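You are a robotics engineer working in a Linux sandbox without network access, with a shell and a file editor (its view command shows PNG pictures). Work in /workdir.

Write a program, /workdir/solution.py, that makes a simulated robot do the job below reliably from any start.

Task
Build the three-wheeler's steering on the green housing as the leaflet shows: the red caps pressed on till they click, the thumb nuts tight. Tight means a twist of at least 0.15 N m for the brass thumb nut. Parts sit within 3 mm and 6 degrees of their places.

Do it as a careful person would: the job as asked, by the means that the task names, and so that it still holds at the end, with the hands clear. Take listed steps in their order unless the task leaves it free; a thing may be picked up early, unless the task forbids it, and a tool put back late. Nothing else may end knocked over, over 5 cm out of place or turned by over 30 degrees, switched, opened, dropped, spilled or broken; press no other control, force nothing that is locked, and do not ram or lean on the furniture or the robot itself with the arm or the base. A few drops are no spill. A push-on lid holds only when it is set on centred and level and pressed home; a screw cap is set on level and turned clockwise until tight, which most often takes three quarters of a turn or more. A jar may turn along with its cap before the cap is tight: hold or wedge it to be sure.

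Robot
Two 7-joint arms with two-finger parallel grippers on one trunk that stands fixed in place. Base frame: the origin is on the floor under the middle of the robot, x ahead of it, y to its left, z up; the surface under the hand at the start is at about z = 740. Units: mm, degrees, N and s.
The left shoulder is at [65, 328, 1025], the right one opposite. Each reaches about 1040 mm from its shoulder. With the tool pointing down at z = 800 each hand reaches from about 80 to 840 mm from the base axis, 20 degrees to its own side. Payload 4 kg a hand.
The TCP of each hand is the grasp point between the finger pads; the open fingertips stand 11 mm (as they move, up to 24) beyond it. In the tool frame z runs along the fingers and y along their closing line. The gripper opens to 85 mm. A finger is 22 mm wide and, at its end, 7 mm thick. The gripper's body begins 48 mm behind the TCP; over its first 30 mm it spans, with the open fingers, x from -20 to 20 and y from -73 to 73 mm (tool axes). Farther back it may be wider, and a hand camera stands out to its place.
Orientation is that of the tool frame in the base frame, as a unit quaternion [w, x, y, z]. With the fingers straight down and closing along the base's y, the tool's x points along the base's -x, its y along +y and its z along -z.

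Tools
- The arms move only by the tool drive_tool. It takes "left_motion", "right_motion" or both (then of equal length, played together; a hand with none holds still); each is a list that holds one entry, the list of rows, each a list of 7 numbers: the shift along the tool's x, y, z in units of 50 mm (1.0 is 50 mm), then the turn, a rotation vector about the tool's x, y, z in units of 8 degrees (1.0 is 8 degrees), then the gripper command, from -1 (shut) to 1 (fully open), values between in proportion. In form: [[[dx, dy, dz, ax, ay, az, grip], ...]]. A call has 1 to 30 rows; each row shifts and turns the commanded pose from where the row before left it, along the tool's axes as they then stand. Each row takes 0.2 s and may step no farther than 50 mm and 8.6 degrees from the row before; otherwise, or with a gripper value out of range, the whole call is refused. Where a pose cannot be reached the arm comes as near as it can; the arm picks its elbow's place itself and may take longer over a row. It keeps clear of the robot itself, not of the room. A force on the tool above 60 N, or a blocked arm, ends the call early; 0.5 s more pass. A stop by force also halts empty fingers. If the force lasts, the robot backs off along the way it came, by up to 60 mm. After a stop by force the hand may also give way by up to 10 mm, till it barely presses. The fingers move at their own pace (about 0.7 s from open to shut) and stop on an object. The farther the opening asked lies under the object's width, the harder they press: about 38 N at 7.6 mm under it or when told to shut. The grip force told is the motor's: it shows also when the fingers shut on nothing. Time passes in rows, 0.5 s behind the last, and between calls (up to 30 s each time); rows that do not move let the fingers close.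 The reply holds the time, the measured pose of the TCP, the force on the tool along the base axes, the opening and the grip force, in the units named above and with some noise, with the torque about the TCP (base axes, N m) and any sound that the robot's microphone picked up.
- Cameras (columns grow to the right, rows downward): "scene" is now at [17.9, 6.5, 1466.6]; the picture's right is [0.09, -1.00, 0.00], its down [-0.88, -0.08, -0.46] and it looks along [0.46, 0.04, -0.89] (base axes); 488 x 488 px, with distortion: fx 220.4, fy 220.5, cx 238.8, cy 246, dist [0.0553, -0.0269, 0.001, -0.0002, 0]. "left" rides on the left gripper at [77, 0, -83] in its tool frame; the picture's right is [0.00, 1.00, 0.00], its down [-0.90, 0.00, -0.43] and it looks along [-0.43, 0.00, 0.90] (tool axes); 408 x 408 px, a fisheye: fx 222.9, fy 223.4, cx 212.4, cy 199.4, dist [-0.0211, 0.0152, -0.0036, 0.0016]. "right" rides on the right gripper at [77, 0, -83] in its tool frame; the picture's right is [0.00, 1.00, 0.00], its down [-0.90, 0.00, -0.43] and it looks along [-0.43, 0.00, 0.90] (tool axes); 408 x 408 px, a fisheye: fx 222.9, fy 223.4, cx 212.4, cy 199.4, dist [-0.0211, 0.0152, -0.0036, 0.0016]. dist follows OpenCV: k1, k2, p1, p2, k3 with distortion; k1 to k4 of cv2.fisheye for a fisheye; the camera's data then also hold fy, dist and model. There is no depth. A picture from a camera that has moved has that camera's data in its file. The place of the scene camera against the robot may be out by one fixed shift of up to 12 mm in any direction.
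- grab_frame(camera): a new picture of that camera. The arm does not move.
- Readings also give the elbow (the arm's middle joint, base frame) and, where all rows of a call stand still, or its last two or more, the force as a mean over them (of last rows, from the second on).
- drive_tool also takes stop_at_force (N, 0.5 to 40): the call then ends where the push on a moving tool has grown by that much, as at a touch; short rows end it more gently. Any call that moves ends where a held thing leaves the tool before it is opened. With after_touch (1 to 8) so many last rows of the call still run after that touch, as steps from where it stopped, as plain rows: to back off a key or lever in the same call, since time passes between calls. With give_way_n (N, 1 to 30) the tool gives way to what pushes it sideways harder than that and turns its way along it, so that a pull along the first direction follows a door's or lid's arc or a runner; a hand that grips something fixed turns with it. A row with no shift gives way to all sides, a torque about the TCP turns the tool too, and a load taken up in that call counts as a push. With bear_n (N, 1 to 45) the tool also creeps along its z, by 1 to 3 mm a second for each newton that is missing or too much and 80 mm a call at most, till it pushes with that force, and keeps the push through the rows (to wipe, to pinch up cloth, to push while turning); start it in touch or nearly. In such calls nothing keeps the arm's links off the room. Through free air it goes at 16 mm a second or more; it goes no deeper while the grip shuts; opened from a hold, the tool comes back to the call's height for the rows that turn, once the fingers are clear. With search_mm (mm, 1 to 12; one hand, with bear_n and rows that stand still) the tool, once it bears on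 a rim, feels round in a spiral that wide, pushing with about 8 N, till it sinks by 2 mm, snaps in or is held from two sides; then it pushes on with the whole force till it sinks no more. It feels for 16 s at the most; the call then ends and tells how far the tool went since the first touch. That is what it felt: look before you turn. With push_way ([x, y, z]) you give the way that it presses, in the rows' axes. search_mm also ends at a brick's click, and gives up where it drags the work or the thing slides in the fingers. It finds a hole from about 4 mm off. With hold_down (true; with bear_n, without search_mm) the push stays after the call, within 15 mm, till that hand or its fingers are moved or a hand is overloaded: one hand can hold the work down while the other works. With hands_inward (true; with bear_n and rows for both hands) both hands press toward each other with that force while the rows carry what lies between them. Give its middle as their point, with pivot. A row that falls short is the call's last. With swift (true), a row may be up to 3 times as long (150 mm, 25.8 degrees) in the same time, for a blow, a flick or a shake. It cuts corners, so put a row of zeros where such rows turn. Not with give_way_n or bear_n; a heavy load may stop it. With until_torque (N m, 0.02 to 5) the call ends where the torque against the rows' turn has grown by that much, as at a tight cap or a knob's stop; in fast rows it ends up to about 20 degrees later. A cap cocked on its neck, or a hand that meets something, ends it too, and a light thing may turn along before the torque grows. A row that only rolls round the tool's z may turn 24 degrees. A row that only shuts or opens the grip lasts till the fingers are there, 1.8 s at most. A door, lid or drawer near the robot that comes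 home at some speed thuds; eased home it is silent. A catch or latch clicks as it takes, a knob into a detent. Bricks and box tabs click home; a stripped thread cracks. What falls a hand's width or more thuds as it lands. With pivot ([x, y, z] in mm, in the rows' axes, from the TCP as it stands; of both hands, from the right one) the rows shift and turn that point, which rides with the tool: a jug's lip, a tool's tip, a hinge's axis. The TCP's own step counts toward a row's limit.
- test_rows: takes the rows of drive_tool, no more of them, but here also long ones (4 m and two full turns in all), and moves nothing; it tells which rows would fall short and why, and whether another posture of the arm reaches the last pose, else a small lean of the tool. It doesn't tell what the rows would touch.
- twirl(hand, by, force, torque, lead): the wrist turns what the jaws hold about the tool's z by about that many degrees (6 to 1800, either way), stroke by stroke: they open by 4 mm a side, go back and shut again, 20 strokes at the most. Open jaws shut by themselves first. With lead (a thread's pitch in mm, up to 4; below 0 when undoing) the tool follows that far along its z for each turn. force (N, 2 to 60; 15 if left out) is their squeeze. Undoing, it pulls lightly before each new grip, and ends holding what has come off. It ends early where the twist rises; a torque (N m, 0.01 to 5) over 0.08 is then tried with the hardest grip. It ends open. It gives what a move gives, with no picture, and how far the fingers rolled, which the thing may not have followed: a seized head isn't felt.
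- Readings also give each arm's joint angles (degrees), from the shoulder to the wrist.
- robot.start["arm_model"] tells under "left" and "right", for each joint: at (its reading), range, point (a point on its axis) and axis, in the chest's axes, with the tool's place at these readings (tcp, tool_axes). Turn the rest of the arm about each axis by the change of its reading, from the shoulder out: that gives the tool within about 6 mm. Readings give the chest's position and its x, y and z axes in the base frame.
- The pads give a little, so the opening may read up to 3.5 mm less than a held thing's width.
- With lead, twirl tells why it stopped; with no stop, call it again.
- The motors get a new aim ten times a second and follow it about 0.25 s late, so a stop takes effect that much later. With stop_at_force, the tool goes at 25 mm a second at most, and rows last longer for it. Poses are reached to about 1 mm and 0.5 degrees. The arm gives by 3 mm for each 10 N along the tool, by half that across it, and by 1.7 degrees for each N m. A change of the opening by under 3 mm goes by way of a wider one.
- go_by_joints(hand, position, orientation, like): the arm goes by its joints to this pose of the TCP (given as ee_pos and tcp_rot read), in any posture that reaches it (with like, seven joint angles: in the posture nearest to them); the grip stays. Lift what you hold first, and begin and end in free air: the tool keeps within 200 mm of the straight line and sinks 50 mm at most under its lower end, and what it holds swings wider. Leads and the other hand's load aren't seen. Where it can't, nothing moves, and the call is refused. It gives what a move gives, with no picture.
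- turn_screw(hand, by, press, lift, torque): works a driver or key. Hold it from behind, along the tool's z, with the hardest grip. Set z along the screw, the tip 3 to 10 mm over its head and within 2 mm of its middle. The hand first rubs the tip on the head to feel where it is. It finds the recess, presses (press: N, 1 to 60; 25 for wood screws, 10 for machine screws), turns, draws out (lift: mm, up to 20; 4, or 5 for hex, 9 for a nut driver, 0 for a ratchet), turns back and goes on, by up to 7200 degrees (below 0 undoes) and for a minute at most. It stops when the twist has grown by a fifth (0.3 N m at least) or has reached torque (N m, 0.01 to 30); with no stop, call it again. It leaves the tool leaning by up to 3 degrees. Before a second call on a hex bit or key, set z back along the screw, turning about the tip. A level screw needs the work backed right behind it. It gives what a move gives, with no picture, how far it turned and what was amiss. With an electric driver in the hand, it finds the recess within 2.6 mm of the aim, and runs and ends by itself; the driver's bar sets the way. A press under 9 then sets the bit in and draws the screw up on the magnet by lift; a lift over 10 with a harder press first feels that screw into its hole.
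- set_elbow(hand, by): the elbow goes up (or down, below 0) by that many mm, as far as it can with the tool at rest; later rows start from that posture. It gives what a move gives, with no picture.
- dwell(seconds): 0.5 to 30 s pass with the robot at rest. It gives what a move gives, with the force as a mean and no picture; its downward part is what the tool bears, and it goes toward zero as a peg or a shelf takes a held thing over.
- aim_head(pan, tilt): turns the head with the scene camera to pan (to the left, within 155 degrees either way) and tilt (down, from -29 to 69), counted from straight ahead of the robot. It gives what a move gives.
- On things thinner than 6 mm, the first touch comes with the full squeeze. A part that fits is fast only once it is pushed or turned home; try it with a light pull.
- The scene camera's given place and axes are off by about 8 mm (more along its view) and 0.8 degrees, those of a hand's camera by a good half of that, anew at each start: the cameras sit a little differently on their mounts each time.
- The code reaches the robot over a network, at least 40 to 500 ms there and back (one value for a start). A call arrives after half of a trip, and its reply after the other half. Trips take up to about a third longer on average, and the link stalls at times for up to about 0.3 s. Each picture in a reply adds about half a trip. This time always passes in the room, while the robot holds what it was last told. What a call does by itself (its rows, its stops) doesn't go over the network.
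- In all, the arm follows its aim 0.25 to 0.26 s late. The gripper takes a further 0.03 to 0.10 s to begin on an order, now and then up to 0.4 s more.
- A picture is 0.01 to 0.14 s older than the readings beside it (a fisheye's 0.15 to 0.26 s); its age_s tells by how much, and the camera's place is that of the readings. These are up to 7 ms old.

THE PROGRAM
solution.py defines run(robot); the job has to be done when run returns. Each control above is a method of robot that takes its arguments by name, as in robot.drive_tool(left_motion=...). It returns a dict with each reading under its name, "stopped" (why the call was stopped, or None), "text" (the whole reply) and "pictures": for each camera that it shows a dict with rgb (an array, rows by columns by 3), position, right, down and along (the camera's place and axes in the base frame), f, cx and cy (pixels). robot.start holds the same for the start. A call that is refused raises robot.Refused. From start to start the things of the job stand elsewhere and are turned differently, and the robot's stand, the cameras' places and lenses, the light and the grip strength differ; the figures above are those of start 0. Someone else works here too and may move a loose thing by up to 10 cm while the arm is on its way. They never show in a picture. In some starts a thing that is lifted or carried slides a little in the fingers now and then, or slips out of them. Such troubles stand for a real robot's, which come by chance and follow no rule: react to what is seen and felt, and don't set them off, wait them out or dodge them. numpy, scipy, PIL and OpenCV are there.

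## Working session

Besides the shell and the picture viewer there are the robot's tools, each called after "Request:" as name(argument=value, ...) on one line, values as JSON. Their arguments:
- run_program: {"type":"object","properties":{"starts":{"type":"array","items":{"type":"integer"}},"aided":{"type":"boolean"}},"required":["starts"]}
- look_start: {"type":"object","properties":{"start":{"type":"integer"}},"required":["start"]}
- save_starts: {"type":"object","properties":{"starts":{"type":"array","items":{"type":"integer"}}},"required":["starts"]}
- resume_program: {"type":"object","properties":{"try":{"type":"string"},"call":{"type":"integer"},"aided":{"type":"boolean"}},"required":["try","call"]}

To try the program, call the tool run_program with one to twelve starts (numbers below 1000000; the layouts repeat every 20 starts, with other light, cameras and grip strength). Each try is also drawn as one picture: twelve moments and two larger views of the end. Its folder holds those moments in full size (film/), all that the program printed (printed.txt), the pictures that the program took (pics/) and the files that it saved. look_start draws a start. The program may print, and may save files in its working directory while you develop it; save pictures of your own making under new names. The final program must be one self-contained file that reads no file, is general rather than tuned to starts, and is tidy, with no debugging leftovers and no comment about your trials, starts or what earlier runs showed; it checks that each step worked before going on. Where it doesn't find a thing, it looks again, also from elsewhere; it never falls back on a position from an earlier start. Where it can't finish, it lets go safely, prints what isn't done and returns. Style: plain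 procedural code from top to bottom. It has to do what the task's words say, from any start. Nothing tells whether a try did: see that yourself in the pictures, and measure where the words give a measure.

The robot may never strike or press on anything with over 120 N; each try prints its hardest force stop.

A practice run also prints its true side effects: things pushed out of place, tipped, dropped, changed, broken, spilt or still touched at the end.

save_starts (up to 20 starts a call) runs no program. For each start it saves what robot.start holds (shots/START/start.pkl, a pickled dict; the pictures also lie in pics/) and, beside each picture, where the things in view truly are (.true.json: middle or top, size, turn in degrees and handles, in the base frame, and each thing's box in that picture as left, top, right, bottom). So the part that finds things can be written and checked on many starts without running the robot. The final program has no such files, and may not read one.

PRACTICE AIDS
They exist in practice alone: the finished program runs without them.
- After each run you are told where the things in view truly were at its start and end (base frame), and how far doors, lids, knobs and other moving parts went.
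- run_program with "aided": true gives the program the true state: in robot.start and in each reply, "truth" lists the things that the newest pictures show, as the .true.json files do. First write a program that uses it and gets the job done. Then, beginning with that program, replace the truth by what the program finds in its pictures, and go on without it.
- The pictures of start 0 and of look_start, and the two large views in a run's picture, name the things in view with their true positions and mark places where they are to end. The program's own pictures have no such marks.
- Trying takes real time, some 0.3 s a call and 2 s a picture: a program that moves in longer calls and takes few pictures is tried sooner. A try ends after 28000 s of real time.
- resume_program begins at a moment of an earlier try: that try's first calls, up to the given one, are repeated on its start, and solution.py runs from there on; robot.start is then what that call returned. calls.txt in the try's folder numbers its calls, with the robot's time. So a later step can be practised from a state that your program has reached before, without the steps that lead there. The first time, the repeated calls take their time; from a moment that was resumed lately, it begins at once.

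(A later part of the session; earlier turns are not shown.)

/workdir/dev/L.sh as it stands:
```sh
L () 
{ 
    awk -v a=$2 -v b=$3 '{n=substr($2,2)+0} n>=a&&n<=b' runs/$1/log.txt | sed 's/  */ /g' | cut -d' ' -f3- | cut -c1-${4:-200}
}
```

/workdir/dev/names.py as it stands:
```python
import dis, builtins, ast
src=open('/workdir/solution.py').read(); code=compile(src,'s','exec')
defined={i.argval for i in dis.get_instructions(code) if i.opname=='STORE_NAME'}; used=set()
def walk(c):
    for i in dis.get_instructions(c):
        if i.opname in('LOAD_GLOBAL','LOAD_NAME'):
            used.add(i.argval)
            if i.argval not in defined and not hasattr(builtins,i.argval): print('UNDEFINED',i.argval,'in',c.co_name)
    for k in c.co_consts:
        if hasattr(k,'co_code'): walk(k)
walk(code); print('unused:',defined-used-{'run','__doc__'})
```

```bash
cd /workdir; for r in runs/028*; do echo "## $r"; awk '/=====/{s=1} s' $r/log.txt | grep "TEST\|PUSH\|? block\|NOT FOUND\|fetch" | sed 's/  */ /g; s/np.float64//g; s/tilt [0-9]* \[[^]]*\]//' | cut -d' ' -f4- | cut -c1-110 | tr '\n' '|' | cut -c1-$( [ $r = runs/028_start134 ] && echo 4000 || echo 500 ); echo; done
```

```text
## runs/028_start122
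? block [ -8.2 -317.3 -32. ]  truth [ -7.8 -316.9 -31.8] err [-0.3 -0.4 -0.2] tilt 0 yaw -90.00|TEST: free 0|TEST: shove 80.24 -99.19 -24.39 75|? block [ 77.7 -64.3 -32. ]  truth [ 78. -63.9 -31.8] err [-0.3 -0.4 -0.2] tilt 0 yaw 41.00|TEST: free 0|TEST: shove 82.77 91.87 36.31 57|? block [ 83.2 57.3 -32. ]  truth [ 83. 56.9 -31.5] err [ 0.1 0.4 -0.5] tilt 0 yaw 32.00|TEST: free 0|TEST: shove 74.23 95.25 11.43 75|? block [ 73.4 58.4 -32. ]  truth [ 74.1 58.9 -31.5] err [-0.7 -0.5 -0.5] tilt 0 ya

## runs/028_start123
? block [ 71.6 -63.1 -32. ]  truth [ 71.6 -63.1 -31.3] err [ 0. -0. -0.7] tilt 0 yaw -99.00|TEST: free 0|TEST: shove 85.07 -90.12 -14.27 72|? block [ 84.7 -54.4 -32. ]  truth [ 84.6 -54.1 -31.3] err [ 0.1 -0.3 -0.7] tilt 0 yaw 115.00|TEST: free 0|? block [ 25.6 -167.4 -32. ]  truth [ 25.6 -167. -31.9] err [ 0.1 -0.4 -0.1] tilt 0 yaw 113.00|TEST: free 0|TEST: shove 85.94 102.95 21.66 30|? block [ 77.5 94.1 -32. ]  truth [ 77.7 94.9 -31.3] err [-0.3 -0.8 -0.7] tilt 180 yaw 24.00|TEST: free 0|

## runs/028_start126
? block [ 89.8 -83.1 -32. ]  truth [ 90.1 -83.2 -31.7] err [-0.3 0. -0.3] tilt 0 yaw 6.00|TEST: free 0|TEST: shove 69.29 88.84 21.15 15|? block [ 67.2 56.4 -25.5]  truth [ 67.2 56.9 -25.7] err [ 0. -0.4 0.2] tilt 40 yaw -135.00|TEST: free 0|? block [ 67.3 56.5 -25.4]  truth [ 67.2 56.9 -25.7] err [ 0.1 -0.4 0.3] tilt 40 yaw -135.00|TEST: free 0|TEST: shove 72.02 -95.38 -37.01 60|? block [123.1 13.2 -32. ]  truth [123.2 13.8 -31.7] err [-0. -0.6 -0.3] tilt 0 yaw 91.00|TEST: free 0|

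## runs/028_start127
? block [ 50.9 -173.4 -32. ]  truth [ 50.8 -173.1 -32. ] err [ 0. -0.3 -0. ] tilt 0 yaw -45.00|TEST: free 0|TEST: shove 77.09 -101.05 -11.98 81|? block [ 75.5 -63.5 -32. ]  truth [ 75.9 -63.1 -32. ] err [-0.4 -0.4 -0. ] tilt 0 yaw -72.00|TEST: free 0|TEST: shove 69.03 -98.37 -33.77 66|? block [ 71. -56. -32.]  truth [ 70.9 -55.1 -32. ] err [ 0.1 -0.9 -0. ] tilt 0 yaw -154.00|TEST: free 0|TEST: shove 75.74 103.34 38.58 66|? block [ 76.2 67.9 -32. ]  truth [ 76.1 67.8 -31.5] err [ 0.1 0.1 -0.5] ti

## runs/028_start132
? block [ 91.9 -80.3 -32. ]  truth [ 92. -79.9 -31.3] err [-0.1 -0.4 -0.7] tilt 0 yaw -179.00|TEST: free 0|TEST: shove 71.09 -101.32 -30.65 72|? block [ 68.6 -65.5 -32. ]  truth [ 69. -65. -31.3] err [-0.4 -0.6 -0.7] tilt 0 yaw -74.00|TEST: free 0|TEST: shove 84.05 -97.74 -31.24 69|? block [ 83.1 -61.7 -32. ]  truth [ 83. -60.9 -31.3] err [ 0.1 -0.7 -0.7] tilt 0 yaw -43.00|TEST: free 0|TEST: shove 76.20 -104.74 -15.65 84|? block [ 76.6 -64.6 -32. ]  truth [ 77. -64. -31.3] err [-0.4 -0.7 -0.7] t

## runs/028_start133
? block [-134.7 -121.4 -44. ]  truth [-134.5 -121.1 -44.2] err [-0.2 -0.2 0.2] tilt 0 yaw -120.00|TEST: free 0|TEST: shove 75.55 -99.97 -33.09 69|? block [ 76.1 -62.3 -32. ]  truth [ 76.4 -62.5 -32.1] err [-0.4 0.2 0.1] tilt 0 yaw -94.00|TEST: free 0|TEST: shove 76.60 -93.87 -27.57 69|? block [ 76.3 -54.6 -32. ]  truth [ 76.5 -54.5 -32.1] err [-0.2 -0.1 0.1] tilt 0 yaw -179.00|fetch [((2.7343883754453495), (2.5859752611998084))]|TEST: fetch 2.59 [ 0.9 0.6 -1. -0.3 0. -0. 0.4 -0.2]|? block [-174.

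## runs/028_start134
? block [ 107.9 -388.7 -35.8]  truth [ 108.1 -388.4 -36.8] err [-0.2 -0.3 1. ] tilt 43 yaw -57.00|TEST: free 0|TEST: shove 84.34 -102.80 -36.30 69|? block [ 83.6 -63.5 -32. ]  truth [ 84.1 -63.4 -31.8] err [-0.5 -0.1 -0.2] tilt 0 yaw 73.00|TEST: free 0|TEST: shove 78.23 -92.65 -18.54 69|? block [ 78. -53.7 -32. ]  truth [ 78.1 -53.4 -31.8] err [-0.1 -0.3 -0.2] tilt 0 yaw -81.00|TEST: free 0|TEST: shove 75.65 -85.63 -23.89 57|? block [ 64.5 -17.5 -30.6]  truth [ 65.1 -17.4 -31.8] err [-0.6 -0.1 1.2] tilt 0 yaw -70.00|fetch [((18.990875139209578), (-0.3762391787937389))]|fetch [((20.08000251374231), (-0.801451685332168))]|? block [ 64.7 -17.4 -32. ]  truth [ 65.1 -17.4 -31.8] err [-0.4 -0. -0.2] tilt 0 yaw -70.00|fetch [((19.633470793660756), (-0.6601077046399837))]|fetch [((19.399132391206365), (-0.488664339009226))]|? block [ 64.4 -16.8 -32. ]  truth [ 65.1 -17.4 -31.8] err [-0.7 0.6 -0.2] tilt 0 yaw -70.00|fetch [((19.99222615402445), (-0.6815393751732941))]|fetch [((19.99772139545925), (-0.6431383264032391))]|fetch [((6.433796761685526), (0.6409264008225151))]|PUSH: (14 0.04) [12.2 10.2 0. ] [-0. 0.7 -0.8] [ 0.5 -0.4 0.8 -0.6 -0.9 -1. 0.5 0.3] 0.64|? block [ 65.1 -12. -32. ]  truth [ 65.1 -11.4 -31.8] err [ 0. -0.6 -0.2] tilt 0 yaw -72.00|fetch [((20.100394876319466), (-0.9925144414382174))]|fetch [((20.71707112241099), (-0.669685017864353))]|fetch [((22.39023078354392), (-1.3953696936358426))]|? block [ 65.2 -12.2 -32. ]  truth [ 65.1 -11.4 -31.8] err [ 0.1 -0.8 -0.2] tilt 0 yaw -72.00|fetch [((20.134363130436157), (-0.7817507380213797))]|fetch [((21.11079907984466), (-0.6532137221132288))]|fetch [((7.1412488318132965), (0.5278050559912764))]|PUSH: (14 0.07) [12.1 10.2 0. ] [-0. 0.8 -0.6] [ 0.6 -0.5 0.8 -0.6 -0.8 -1. -0.3 -0.9] 0.53|? block [ 65.1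 -11.8 -32. ]  truth [ 65.1 -11.4 -31.8] err [ 0. -0.4 -0.2] tilt 0 yaw -72.00|fetch [((20.15298269017735), (-0.8573355023209146))]|fetch [((20.189325785030167), (-0.8405816138940878))]|fetch [((33.19273773873221), (-2.501320936005333))]|? block [ 65.2 -12.4 -32. ]  truth [ 65.1 -11.4 -31.8] err [ 0.1 -1. -0.2] tilt 0 yaw -72.00|fetch [((19.086685903635104), (-0.6033243991429771))]|TEST: fetch -0.60 [ 1. -1. 0.9 0.8 0.1 -0.1 -0.5 -1. ]|? block [ 16.9 -469.3 -44. ]  truth [ 17.2 -469.4 -43.8] err [-0.2 0.1 -0.2] tilt 0 yaw -121.00|TEST: free 7|

## runs/028_start136
? block [ 80.9 12.6 -32. ]  truth [ 80.8 12.5 -31.2] err [ 0.1 0.1 -0.8] tilt 0 yaw -141.00|fetch [((17.416452792924016), (0.3509371939241248))]|TEST: fetch 0.35 [-0.9 1. -1. -0.3 -0.7 0.5 1. -1. ]|? block [ 29.3 277. -32. ]  truth [ 29.6 276.7 -31.2] err [-0.3 0.3 -0.8] tilt 90 yaw -155.00|TEST: free 1|TEST: shove 81.79 101.07 18.45 0|? block [ 82.2 70.4 -32. ]  truth [ 81.9 70.5 -31.2] err [ 0.3 -0.1 -0.8] tilt 90 yaw 51.00|TEST: free 0|TEST: shove 79.56 102.87 16.25 0|? block [ 79.8 70.9 -32.
```

```bash
cd /workdir; source dev/L.sh; grep -n "shove" runs/028_start127/log.txt | head -2; grep -A4 "shove" runs/028_start127/log.txt | cut -c1-260 | head -12; grep -A5 "PUSH" runs/028_start134/log.txt | cut -c1-260; sed -n 1,60p dev/log.py
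```

```text
27:  145.0 #69 TEST: shove 77.09 -101.05 -11.98 81
39:  214.1 #100 TEST: shove 69.03 -98.37 -33.77 66
  145.0 #69 TEST: shove 77.09 -101.05 -11.98 81
  155.6 #72 elbow 13.00 1021.29
  167.1 #76 ===== block 1
  176.4 #79 elbow -26.40 775.66
  182.6 #84 examined block [ 75.4 -61.9 -32.3] True
--
  214.1 #100 TEST: shove 69.03 -98.37 -33.77 66
  232.1 #105 ===== block 2
  245.9 #111 examined block [ 70.7 -50.3 -33.1] True
  245.9 #111   ? block [ 71. -56. -32.] tilt 0 [0. 0. 1.] truth [ 70.9 -55.1 -32. ] err [ 0.1 -0.9 -0. ] tilt 0 yaw -154.00
  245.9 #111 TEST: free 0
--
  563.6 #255 PUSH: (14 0.04) [12.2 10.2  0. ] [-0.   0.7 -0.8] [ 0.5 -0.4  0.8 -0.6 -0.9 -1.   0.5  0.3] 0.64
  606.2 #265 ===== block 6
  643.1 #285 examined block [ 65.1 -11.3 -32.4] False
  643.1 #285 examined block [ 64.4 -16.8 -32. ] False
  658.7 #295 SEARCH: right overview [(np.float64(0.15), array([ 65.4, -21.1, -26.6]))]
  675.0 #306 SEARCH: left overview []
--
  932.5 #439 PUSH: (14 0.07) [12.1 10.2  0. ] [-0.   0.8 -0.6] [ 0.6 -0.5  0.8 -0.6 -0.8 -1.  -0.3 -0.9] 0.53
  964.0 #442 elbow 11.00 980.13
  972.2 #447 ===== block 8
 1012.7 #468 examined block [ 65.1 -11.6 -31.9] True
 1012.7 #468 examined block [ 65.2 -12.2 -32. ] True
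 1012.7 #468   ? block [ 65.1 -11.8 -32. ] tilt 0 [ 0. -0.  1.] truth [ 65.1 -11.4 -31.8] err [ 0.  -0.4 -0.2] tilt 0 yaw -72.00


# ---- development logging (not part of the final program)
import pickle, time, os, copy
np.set_printoptions(suppress=True, precision=1, linewidth=200)
DEV = SimpleNamespace(f=open('log.txt', 'w', buffering=1), calls=0, truth=[], views=[], marks=[], pics=0)
def fmt(a):
    if isinstance(a, (float, np.floating)): return f'{a:.2f}'
    if isinstance(a, tuple): return '(' + ' '.join(map(fmt, a)) + ')'
    return str(a)
def note(*a): print(f"{state.reading['time']:7.1f} #{DEV.calls}", *map(fmt, a), file=DEV.f)
def delta(frame, a, b): return np.r_[(b[:3, 3] - a[:3, 3]) @ frame[:3, :3], turn_vector(b[:3, :3] @ a[:3, :3].T) @ frame[:3, :3]]
def compare(part):
    if part.pose is None: return note('  ?', part.name, 'MISSING')
    q = part.solid.points; c = apply(part.pose, (q.min(0) + q.max(0)) / 2); arm = nearest_arm(c)
    ts = [(apply(inverse(arm.board), t['centre']), t) for t in DEV.truth if part.name in t['name']]
    extra = ()
    if ts:
        tc, t = min(ts, key=lambda x: np.linalg.norm(x[0] - c)); extra = ('truth', tc, 'err', c - tc, 'tilt', t['tilt'], 'yaw', t['yaw'])
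    note('  ?', part.name, c, 'tilt', round(np.degrees(np.arccos(np.clip(part.pose[2, 2], -1, 1)))), part.pose[2, :3], *extra)
def mark(view, part):
    if holding(view.arm):
        q = part.solid.points; c = apply(part.pose, (q.min(0) + q.max(0)) / 2)
        ts = [(apply(inverse(view.arm.board), t['centre']), t) for t in DEV.last if part.name in t['name']]
        if ts:
            tc, t = min(ts, key=lambda x: np.linalg.norm(x[0] - c))
            note('  intool', part.name, apply(inverse(view.tool), tc), 'err', (c - tc) @ view.tool[:3, :3], 'tilt', round(np.degrees(np.arccos(np.clip(part.pose[2, 2], -1, 1)))), t['tilt'])
    DEV.marks.append(dict(n=view.n, part=[p is part for p in state.parts].index(True), poses=[p.pose for p in state.parts], housing=state.housing))
def snapshot():
    return dict(arms=state.arms, cloth=state.cloth, housing=state.housing, parts=[(p.pose, p.fitted) for p in state.parts], calls=DEV.calls)
def dump():
    pickle.dump(dict(snapshot(), views=DEV.views, marks=DEV.marks), open('data.pkl', 'wb'))
def checkpoint(part):
    k = [p is part for p in state.parts].index(True); note('checkpoint', k)
    pickle.dump(snapshot(), open(f'cp{k}.pkl', 'wb')); dump()
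class Spy:
    def __init__(self, robot): self.r = robot; self.start = robot.start; self.Refused = robot.Refused
    def __getattr__(self, name):
        def call(**kw):
            DEV.calls += 1
            r = getattr(self.r, name)(**kw)
            if name == 'grab_frame':
                DEV.pics += 1
                new = [t for t in r.get('truth', []) if 'tilt' in t]
                for n in {t['name'] for t in new}:
                    mine = [t for t in new if t['name'] == n]; old = [t for t in DEV.truth if t['name'] == n]
                    old = [o for o in old if all(np.linalg.norm(np.subtract(o['centre'], t['centre'])) > 10 for t in mine)]
                    DEV.truth = [t for t in DEV.truth if t['name'] != n] + (mine + old)[:2]
                DEV.last = new
            else:
                heard = [l for l in r['text'].splitlines() if l.startswith('heard')]
                if heard or (r['stopped'] and 'as much as was asked' not in r['stopped'] and 'it sank and' not in r['stopped']): note('   !', name, heard, (r['stopped'] or '')[:90], r['left_ft_force'], r['right_ft_force'])
            return r
        return call
_take_view = take_view
def take_view(arm):
    v = _take_view(arm); v.n = len(DEV.views)
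    DEV.views.append(dict(side=arm.side, call=DEV.calls, pic=DEV.pics, truth=DEV.last, poses=[p.pose for p in state.parts], housing=state.housing, **{k: getattr(v, k) for k in ('axes', 'raw_tool', 'opening', 'focal', 'centre', 'dist')}))
    return v
_examine = examine
```

```bash
cd /workdir && ls && wc -l src/* && cat build.sh
```

```text
build.sh
crop.py
dev
mont.py
pics
runs
shots
solution.py
src
src_015
src_017
src_018
src_022
src_023
src_024
src_026
start0
tab.py
   228 src/p1_shapes.py
   191 src/p2_parts.py
   243 src/p3_motion.py
   325 src/p4_vision.py
   311 src/p5_find.py
   272 src/p6_plan.py
   394 src/p7_handle.py
   152 src/p8_job.py
  2116 total
#!/bin/bash
# build.sh        -> development build with logging; build.sh final -> clean program
cd /workdir
if [ "$1" = final ]; then cat src/p*.py | grep -v '#D$' > solution.py; else cat src/p*.py dev/log.py $2 > solution.py; fi
python3 -m py_compile solution.py && wc -l solution.py; python3 dev/names.py; rm -rf __pycache__
```

```bash
cd /workdir && cat src/p6_plan.py
```

```text
# ---------------------------------------------------------------- choosing grasps

APPROACH = 55.0
REGRASP_COST = 4.0
FACE_TO_FACE, EDGE_TO_EDGE = (X, Y, Z), (X + Y, X - Y, X + Z, X - Z, Y + Z, Y - Z)
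PADS_BELOW = {"plate": 12, "bush": 6, "cap": 5, "nut": 3}
SPOTS = ([(x, y) for x in (-175, -215, -260) for y in range(-400, 401, 100)]
         + [(15, y * s) for y in (180, 290, 470) for s in SIDES])


def reach_costs(arm, tools, lean=73, back=APPROACH):
    """How awkward each tool pose is for this arm; infinite if out of reach or leaning over too far."""
    leans = np.degrees(np.arccos(np.clip(-tools[..., 2, 2], -1, 1)))
    worst = strain(arm, np.array([tools, pose_of(25 * Z) @ tools, tools @ pose_of(-back * Z)])).max(0)
    return np.where(leans > lean, np.inf, 3 * worst ** 2 + (leans / 45) ** 2)


def least_room(tool, width, spare, things, enough=0.3):
    """The hand's least clearance as it comes to this pose, open by `spare` more than `width`, and closes there.

    The check ends as soon as the clearance is not enough.
    """
    way, room = -APPROACH * tool[:3, 2], np.inf
    hard = [(solid, pose) for solid, pose in things if not any(solid is cloth for cloth in state.cloth)]
    fingers, links, back = hand_solids(width + spare + 1)
    for solid, pose, near, sweep, margin in ((back, tool, things, way, 6), (fingers, tool, hard, way, 0),
                                             (links, tool, things, way, 1.5), (fingers, shifted(tool, way), hard, 90 * Z, 0)):
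        room = min(room, clearance(solid, pose, near, sweep) - margin)
        if room <= enough:
            return room
    between = clearance(hand_solids(width - 2)[0], backed(tool, 1), hard)
    return min(room, max(between, 4 * between))


def hand_room(tool, width, things):
    """How much wider than `width` the fingers can open on their way to this pose, and the cost of the tightness."""
    for spare, cost in ((16, 0), (9, 0.4), (4.5, 1.5)):
        room = least_room(tool, width, spare, things)
        if room > 0.3:
            return spare, cost + max(0, 1 - room / 4)
        if room < -7:
            break
    return 0, np.inf


def grasp_costs(grasps, poses, things, **limits):
    """The cost of each grasp of a part in each pose, as [pose, hand, grasp]."""
    tools = np.asarray(poses)[:, None] @ [grasp.pose for grasp in grasps]
    costs = np.stack([reach_costs(arm, tools, **limits) for arm in state.arms.values()], 1) + [grasp.cost / 2 for grasp in grasps]
    for p, g in np.argwhere(np.isfinite(costs.min(1))):
        costs[p, :, g] += hand_room(tools[p, g], grasps[g].width, things)[1]
    return costs


def askew(grasp, by):
    """A deep wheel grasp begun this many degrees out of the wheel's plane: the squeeze then rights the wheel."""
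    depth, skew = 37.3 - DEEP_GRIP, np.radians(by)
    width = 12 + 12 / np.cos(skew) + (depth + 12 * skew) * np.tan(skew)
    way = np.sign(grasp.pose[1, 1] * grasp.pose[1, 3])
    change = turned_about(np.eye(4), (fingertip(24) - depth) * Z, turn(X, way * by))
    change = change @ pose_of([0, way * (width / 2 - 12), 12 * skew + fingertip(24) - fingertip(width)])
    return new_grasp(grasp.pose @ change, width, grasp.cost + 1.4 + (by / 21) ** 2 if grasp.kind == "deep" else np.inf)


def ways_to_pick(part):
    """The part's like poses, each with the grasps as they are begun, and their costs."""
    poses, things = part.pose @ part.turns, surroundings(part)
    ways, costs = [(pose, part.grasps) for pose in poses], [grasp_costs(part.grasps, poses, things)]
    for by in (12, 24, 36) if part.name == "knuckle" else ():
        ways.append((part.pose, [askew(grasp, by) for grasp in part.grasps]))
        costs.append(grasp_costs(ways[-1][1], poses, things))
    return ways, np.vstack(costs)


def free_spots(part):
    space = solid_of(cylinder(0, 0, radius_of(part) + 8, 4, 90, 12))
    things = [thing for thing in surroundings(part) if thing[0] is not TABLE]
    spots = [np.array([*spot, ground([*spot, 0])]) for spot in SPOTS]
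    return [spot for spot in spots if clearance(space, pose_of(spot), things) > 3]


def resting_places(part):
    """Poses in which the part could be put down on free ground, the likely cost of each grasp there, and their risks."""
    spots, bare_table, poses, costs, risks = free_spots(part), [(TABLE, pose_of(-TABLE_Z * Z))], [], [], []
    for up, risk in part.stands if spots else []:
        rest = pose_of(rotation=up_turn(unit(up)))
        x, y, _ = apply(rest, part.looks[0][1].middles[0])
        rest = shifted(rest, [-x, -y, PADS_BELOW.get(part.name, 0) - lowest(part, rest)])
        tools = (rest @ part.turns)[:, None] @ [grasp.pose for grasp in part.grasps]
        moves = np.array([pose_of(spot, turn(Z, yaw)) for spot in spots for yaw in range(0, 360, 30)])
        table = np.full((len(moves), 2, len(part.grasps)), np.inf)
        for t, g in np.argwhere(tools[..., 2, 2] < -0.28):
            cost = part.grasps[g].cost / 2 + hand_room(tools[t, g], part.grasps[g].width, bare_table)[1]
            for a, arm in enumerate(state.arms.values()):
                table[:, a, g] = np.minimum(table[:, a, g], cost + reach_costs(arm, moves @ tools[t, g]))
        poses += list(moves @ rest)
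        costs += list(table)
        risks += [risk] * len(moves)
    return poses, np.array(costs), np.array(risks)


def best_move(part, here, at_end, onward=0, rest=None):
    """The cheapest hand and grasp, from their costs here and for each of the part's like poses at the end."""
    totals = here + at_end + onward
    t, a, g = np.unravel_index(totals.argmin(), totals.shape)
    return SimpleNamespace(arm=state.arms[SIDES[a]], grasp=part.grasps[g], choice=(a, g), cost=totals.min(),
                           rest=rest, turn=part.turns[t])


def best_chain(here, there, costs):
    """The least cost of a way to the goal with up to three new grasps, and the (place, grasp) pairs that it uses."""
    onward, stages = there, []
    for _ in range(3):
        leaving = costs + onward + REGRASP_COST
        arriving = costs + leaving.min((1, 2), keepdims=True)
        stages.insert(0, (arriving, leaving, onward))
        onward = np.minimum(there, arriving.min(0))
    totals, chain = here + arriving.min(0), []
    a, g = np.unravel_index(totals.argmin(), totals.shape)
    for arriving, leaving, onward in stages:
        n = arriving[:, a, g].argmin()
        chain.append((n, g))
        a, g = np.unravel_index(leaving[n].argmin(), totals.shape)
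        chain.append((n, g))
        if there[a, g] == onward[a, g]:
            break
    return totals.min(), chain


def by_way_of_table(part, here, there, limit):
    """The first move of the best way to the goal by new grasps; None if none is cheaper than `limit`."""
    places, costs, risks = resting_places(part)
    things, checked = surroundings(part), {}
    while places and len(checked) < 600:
        total, chain = best_chain(here, there, costs + risks[:, None, None] / 2)
        if total >= limit:
            break
        if all(pair in checked for pair in chain):
            n, g = chain[0]
            move = best_move(part, here, checked[n, g], np.where(np.arange(len(part.grasps)) == g, 0, np.inf), places[n])
            move.cost = total
            return move
        for n, g in set(chain) - set(checked):
            checked[n, g] = grasp_costs([part.grasps[g]], places[n] @ part.turns, things)
            costs[n, :, g] = checked[n, g].min(0)[:, 0] - 0.3
    return None


def route(part, here, aside):
    """The best hand and grasp, given their costs here, and where to take the part with them.

    That is its place on the housing if one grasp will do, else a better pose on the table.
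    """
    goals = shifted(state.housing @ part.goal, part.short * Z) @ part.turns
    at_goal = grasp_costs(part.grasps, goals, surroundings(part), lean=part.lean, back=25)
    move = best_move(part, here, at_goal, np.inf if aside else 0)
    if move.cost > here.min() + at_goal.min() + REGRASP_COST:
        move = by_way_of_table(part, here, at_goal.min(0), move.cost) or move
    return move if np.isfinite(move.cost) else None


def pinches(part, lines):
    """Each way to grip the part, or a lump of it, along one of these lines through its box: the width, a frame
    amid the touching faces with its y along the closing line and its z downmost, and how far the faces reach."""
    ways = []
    for lump, line in [*product(part.solid.lumps, lines), (part.solid.points, Z)]:
        line = unit(line * np.ptp(lump, axis=0))
        width, face = np.ptp(lump @ line), lump[lump @ line < min(lump @ line) + 0.1]
        middle = (face.min(0) + face.max(0) + width * line) / 2
        for pose, side in product(part.pose @ part.turns, SIDES):
            closing = side * pose[:3, :3] @ line
            if width < 45 and abs(closing[2]) < 0.85:
                level = unit(np.cross(Z, closing))
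                frame = pose_of(apply(pose, middle), np.array([level, closing, np.cross(level, closing)]).T)
                ways.append((width, frame, pose[:3, :3] * 0.35 * np.ptp(face, axis=0)))
    return ways


def try_pinch(part, things, arm, pinch, choice, limit=np.inf):
    """The move that makes this pinch with the hand placed by eight numbers from -1 to 1, and its cost."""
    width, frame, reach = pinch
    lean, tip, twist, slide, depth = choice[3:] * [70, 15, 14, 9, 6]
    frame = shifted(frame, reach @ choice[:3]) @ pose_of(rotation=turn(Y, lean) @ turn(X, tip) @ turn(Z, twist))
    tool = frame @ pose_of([slide, 0, depth + 7.5 - fingertip(width)])
    cost = (reach_costs(arm, tool) + np.linalg.norm(frame[:3, 3] - middle_of(part)) / 15
            + (tip / 10) ** 2 + (twist / 8) ** 2 + (slide / 6) ** 2 + (min(depth, 0) / 5) ** 2)
    room = -np.inf if cost >= limit else least_room(tool, width, 4.5, things, 3 - (limit - cost) / 4)
    if cost + 4 * (3 - room) < limit:
        room = min(room, *(2 * gap(piece, tool, part.solid, part.pose) - 1.4 for piece in hand_solids(width + 4.5)))
    grasp = new_grasp(inverse(part.pose) @ tool, width, 0, "makeshift")
    return SimpleNamespace(arm=arm, option=pinch, choice=choice, grasp=grasp, begun=grasp, pose=part.pose, rest=None,
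                           room=room, cost=cost + 4 * max(3 - room, 0))


def openness(place, things):
    """The share of the sky that a small part at this place can see."""
    sky = np.vstack([cylinder(0, 0, radius, 60, 60) for radius in (15, 30, 50, 80)])
    return np.mean([~hidden(eye, eye + sky, things) for eye in place + cylinder(0, 0, 6, 0, 0, 4)])


def slides(part):
    """Each free way along the ground that takes the part more into the open: a frame amid the part
    with its x along that way, the way's length and the openness gained."""
    things, middle, ways = surroundings(part), middle_of(part), []
    now = openness(middle, things)
    for heading, far in product(range(0, 360, 20), (7, 14, 22, 32)):
        way = turn(Z, heading) @ X
        if clearance(part.solid, shifted(part.pose, 2 * way + 2 * Z), things, far * way) > 0:
            ways.append((pose_of(middle, turn(Z, heading)), far, openness(middle + far * way, things) - now))
    return [way for way in ways if way[2] > 0.025]


def try_push(part, things, arm, slide, choice, limit=np.inf):
    """The move that makes the part slide so, with the shut fingers placed by six numbers from -1 to 1, and its cost."""
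    (frame, far, gain), fingers = slide, hand_solids(2)[0]
    half = frame[2, 3] - lowest(part, part.pose)
    roll, behind, aside, above = choice[2:6] * [180, 12, 16, half - 1]
    rotation = turn([*choice[:2], 0], 70) @ turn(Z, roll) @ turn(Y, 180)
    tool = backed(frame @ pose_of([-radius_of(part) - 8 - behind, aside, 0], rotation), fingertip(2))
    tool = shifted(tool, (frame[2, 3] + above - apply(tool, fingers.points)[:, 2].min()) * Z)
    run_up = gap(fingers, tool, part.solid, part.pose, -APPROACH * tool[:3, 2])
    stroke = (far + max(run_up, 0)) * frame[:3, 0]
    off_centre = gap(fingers, tool, solid_of(box(-60, 60, 0, 0, -half, half / 2)), frame)
    cost = reach_costs(arm, np.array([tool, shifted(tool, stroke)])).max() + abs(run_up) / 8 + off_centre / 2 - 15 * gain ** 0.5
    room = min(2 * run_up - 1.4, 4 - off_centre)
    for share in (0, 1, 0.5):
        if cost + 8 * max(1.5 - room, 0) < limit:
            room = min(room, least_room(shifted(tool, share * stroke), 2, 0, things, 1.5 - (limit - cost) / 8))
    return SimpleNamespace(arm=arm, option=slide, choice=choice, tool=tool, stroke=stroke,
                           room=room, cost=cost + 8 * max(1.5 - room, 0))


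def search(part, trial, options):
    """The best move that a random search finds for a part in a tight spot; None if no move has room.

    Less room will do each time that nothing could be tried.
    """
    dice, things = np.random.default_rng(len(part.tries)), surroundings(part)
    moves = [trial(part, things, arm, options[dice.integers(len(options))], dice.uniform(-1, 1, 8) * dice.uniform(0.3, 1))
             for arm in state.arms.values() for _ in range(500 * bool(options))]
    for keep, step in ((30, 0.4), (16, 0.25), (8, 0.15), (4, 0.1), (2, 0.05)):
        moves = sorted((move for move in moves if np.isfinite(move.cost)), key=lambda move: move.cost)[:keep]
        for k in list(range(len(moves))) * (600 // keep):
            old = moves[k]
            choice = np.clip(old.choice + dice.normal(0, step, 8) * (dice.random(8) < 0.5), -1, 1)
            moves[k] = min(old, trial(part, things, old.arm, old.option, choice, old.cost), key=lambda move: move.cost)
    note("fetch", [(move.cost, move.room) for move in moves][:1])  #D
    enough = 0.3 - 0.8 * part.tries.count(False)
    return min((move for move in moves if move.room > enough), key=lambda move: move.cost, default=None)


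def plan(part, aside=False):
    """The part's best next move from where it lies; None if no hand can get at it."""
    ways, picks = ways_to_pick(part)
    move = route(part, picks.min(0), aside)
    if not move:
        return search(part, try_pinch, pinches(part, FACE_TO_FACE)) or search(part, try_pinch, pinches(part, EDGE_TO_EDGE))
    move.pose, begun = ways[picks[(slice(None), *move.choice)].argmin()]
    move.begun = begun[move.choice[1]]
    return move


def replan(part, arm, grasp, aside):
    """The best move for the held part, as it now sits in the fingers."""
    part.grasps.append(new_grasp(inverse(part.hold), grasp.width, 0, grasp.kind))
    here = np.full((2, len(part.grasps)), np.inf)
    here[SIDES.index(arm.side), -1] = 0
    move = route(part, here, aside)
    part.grasps.pop()
    return move
```

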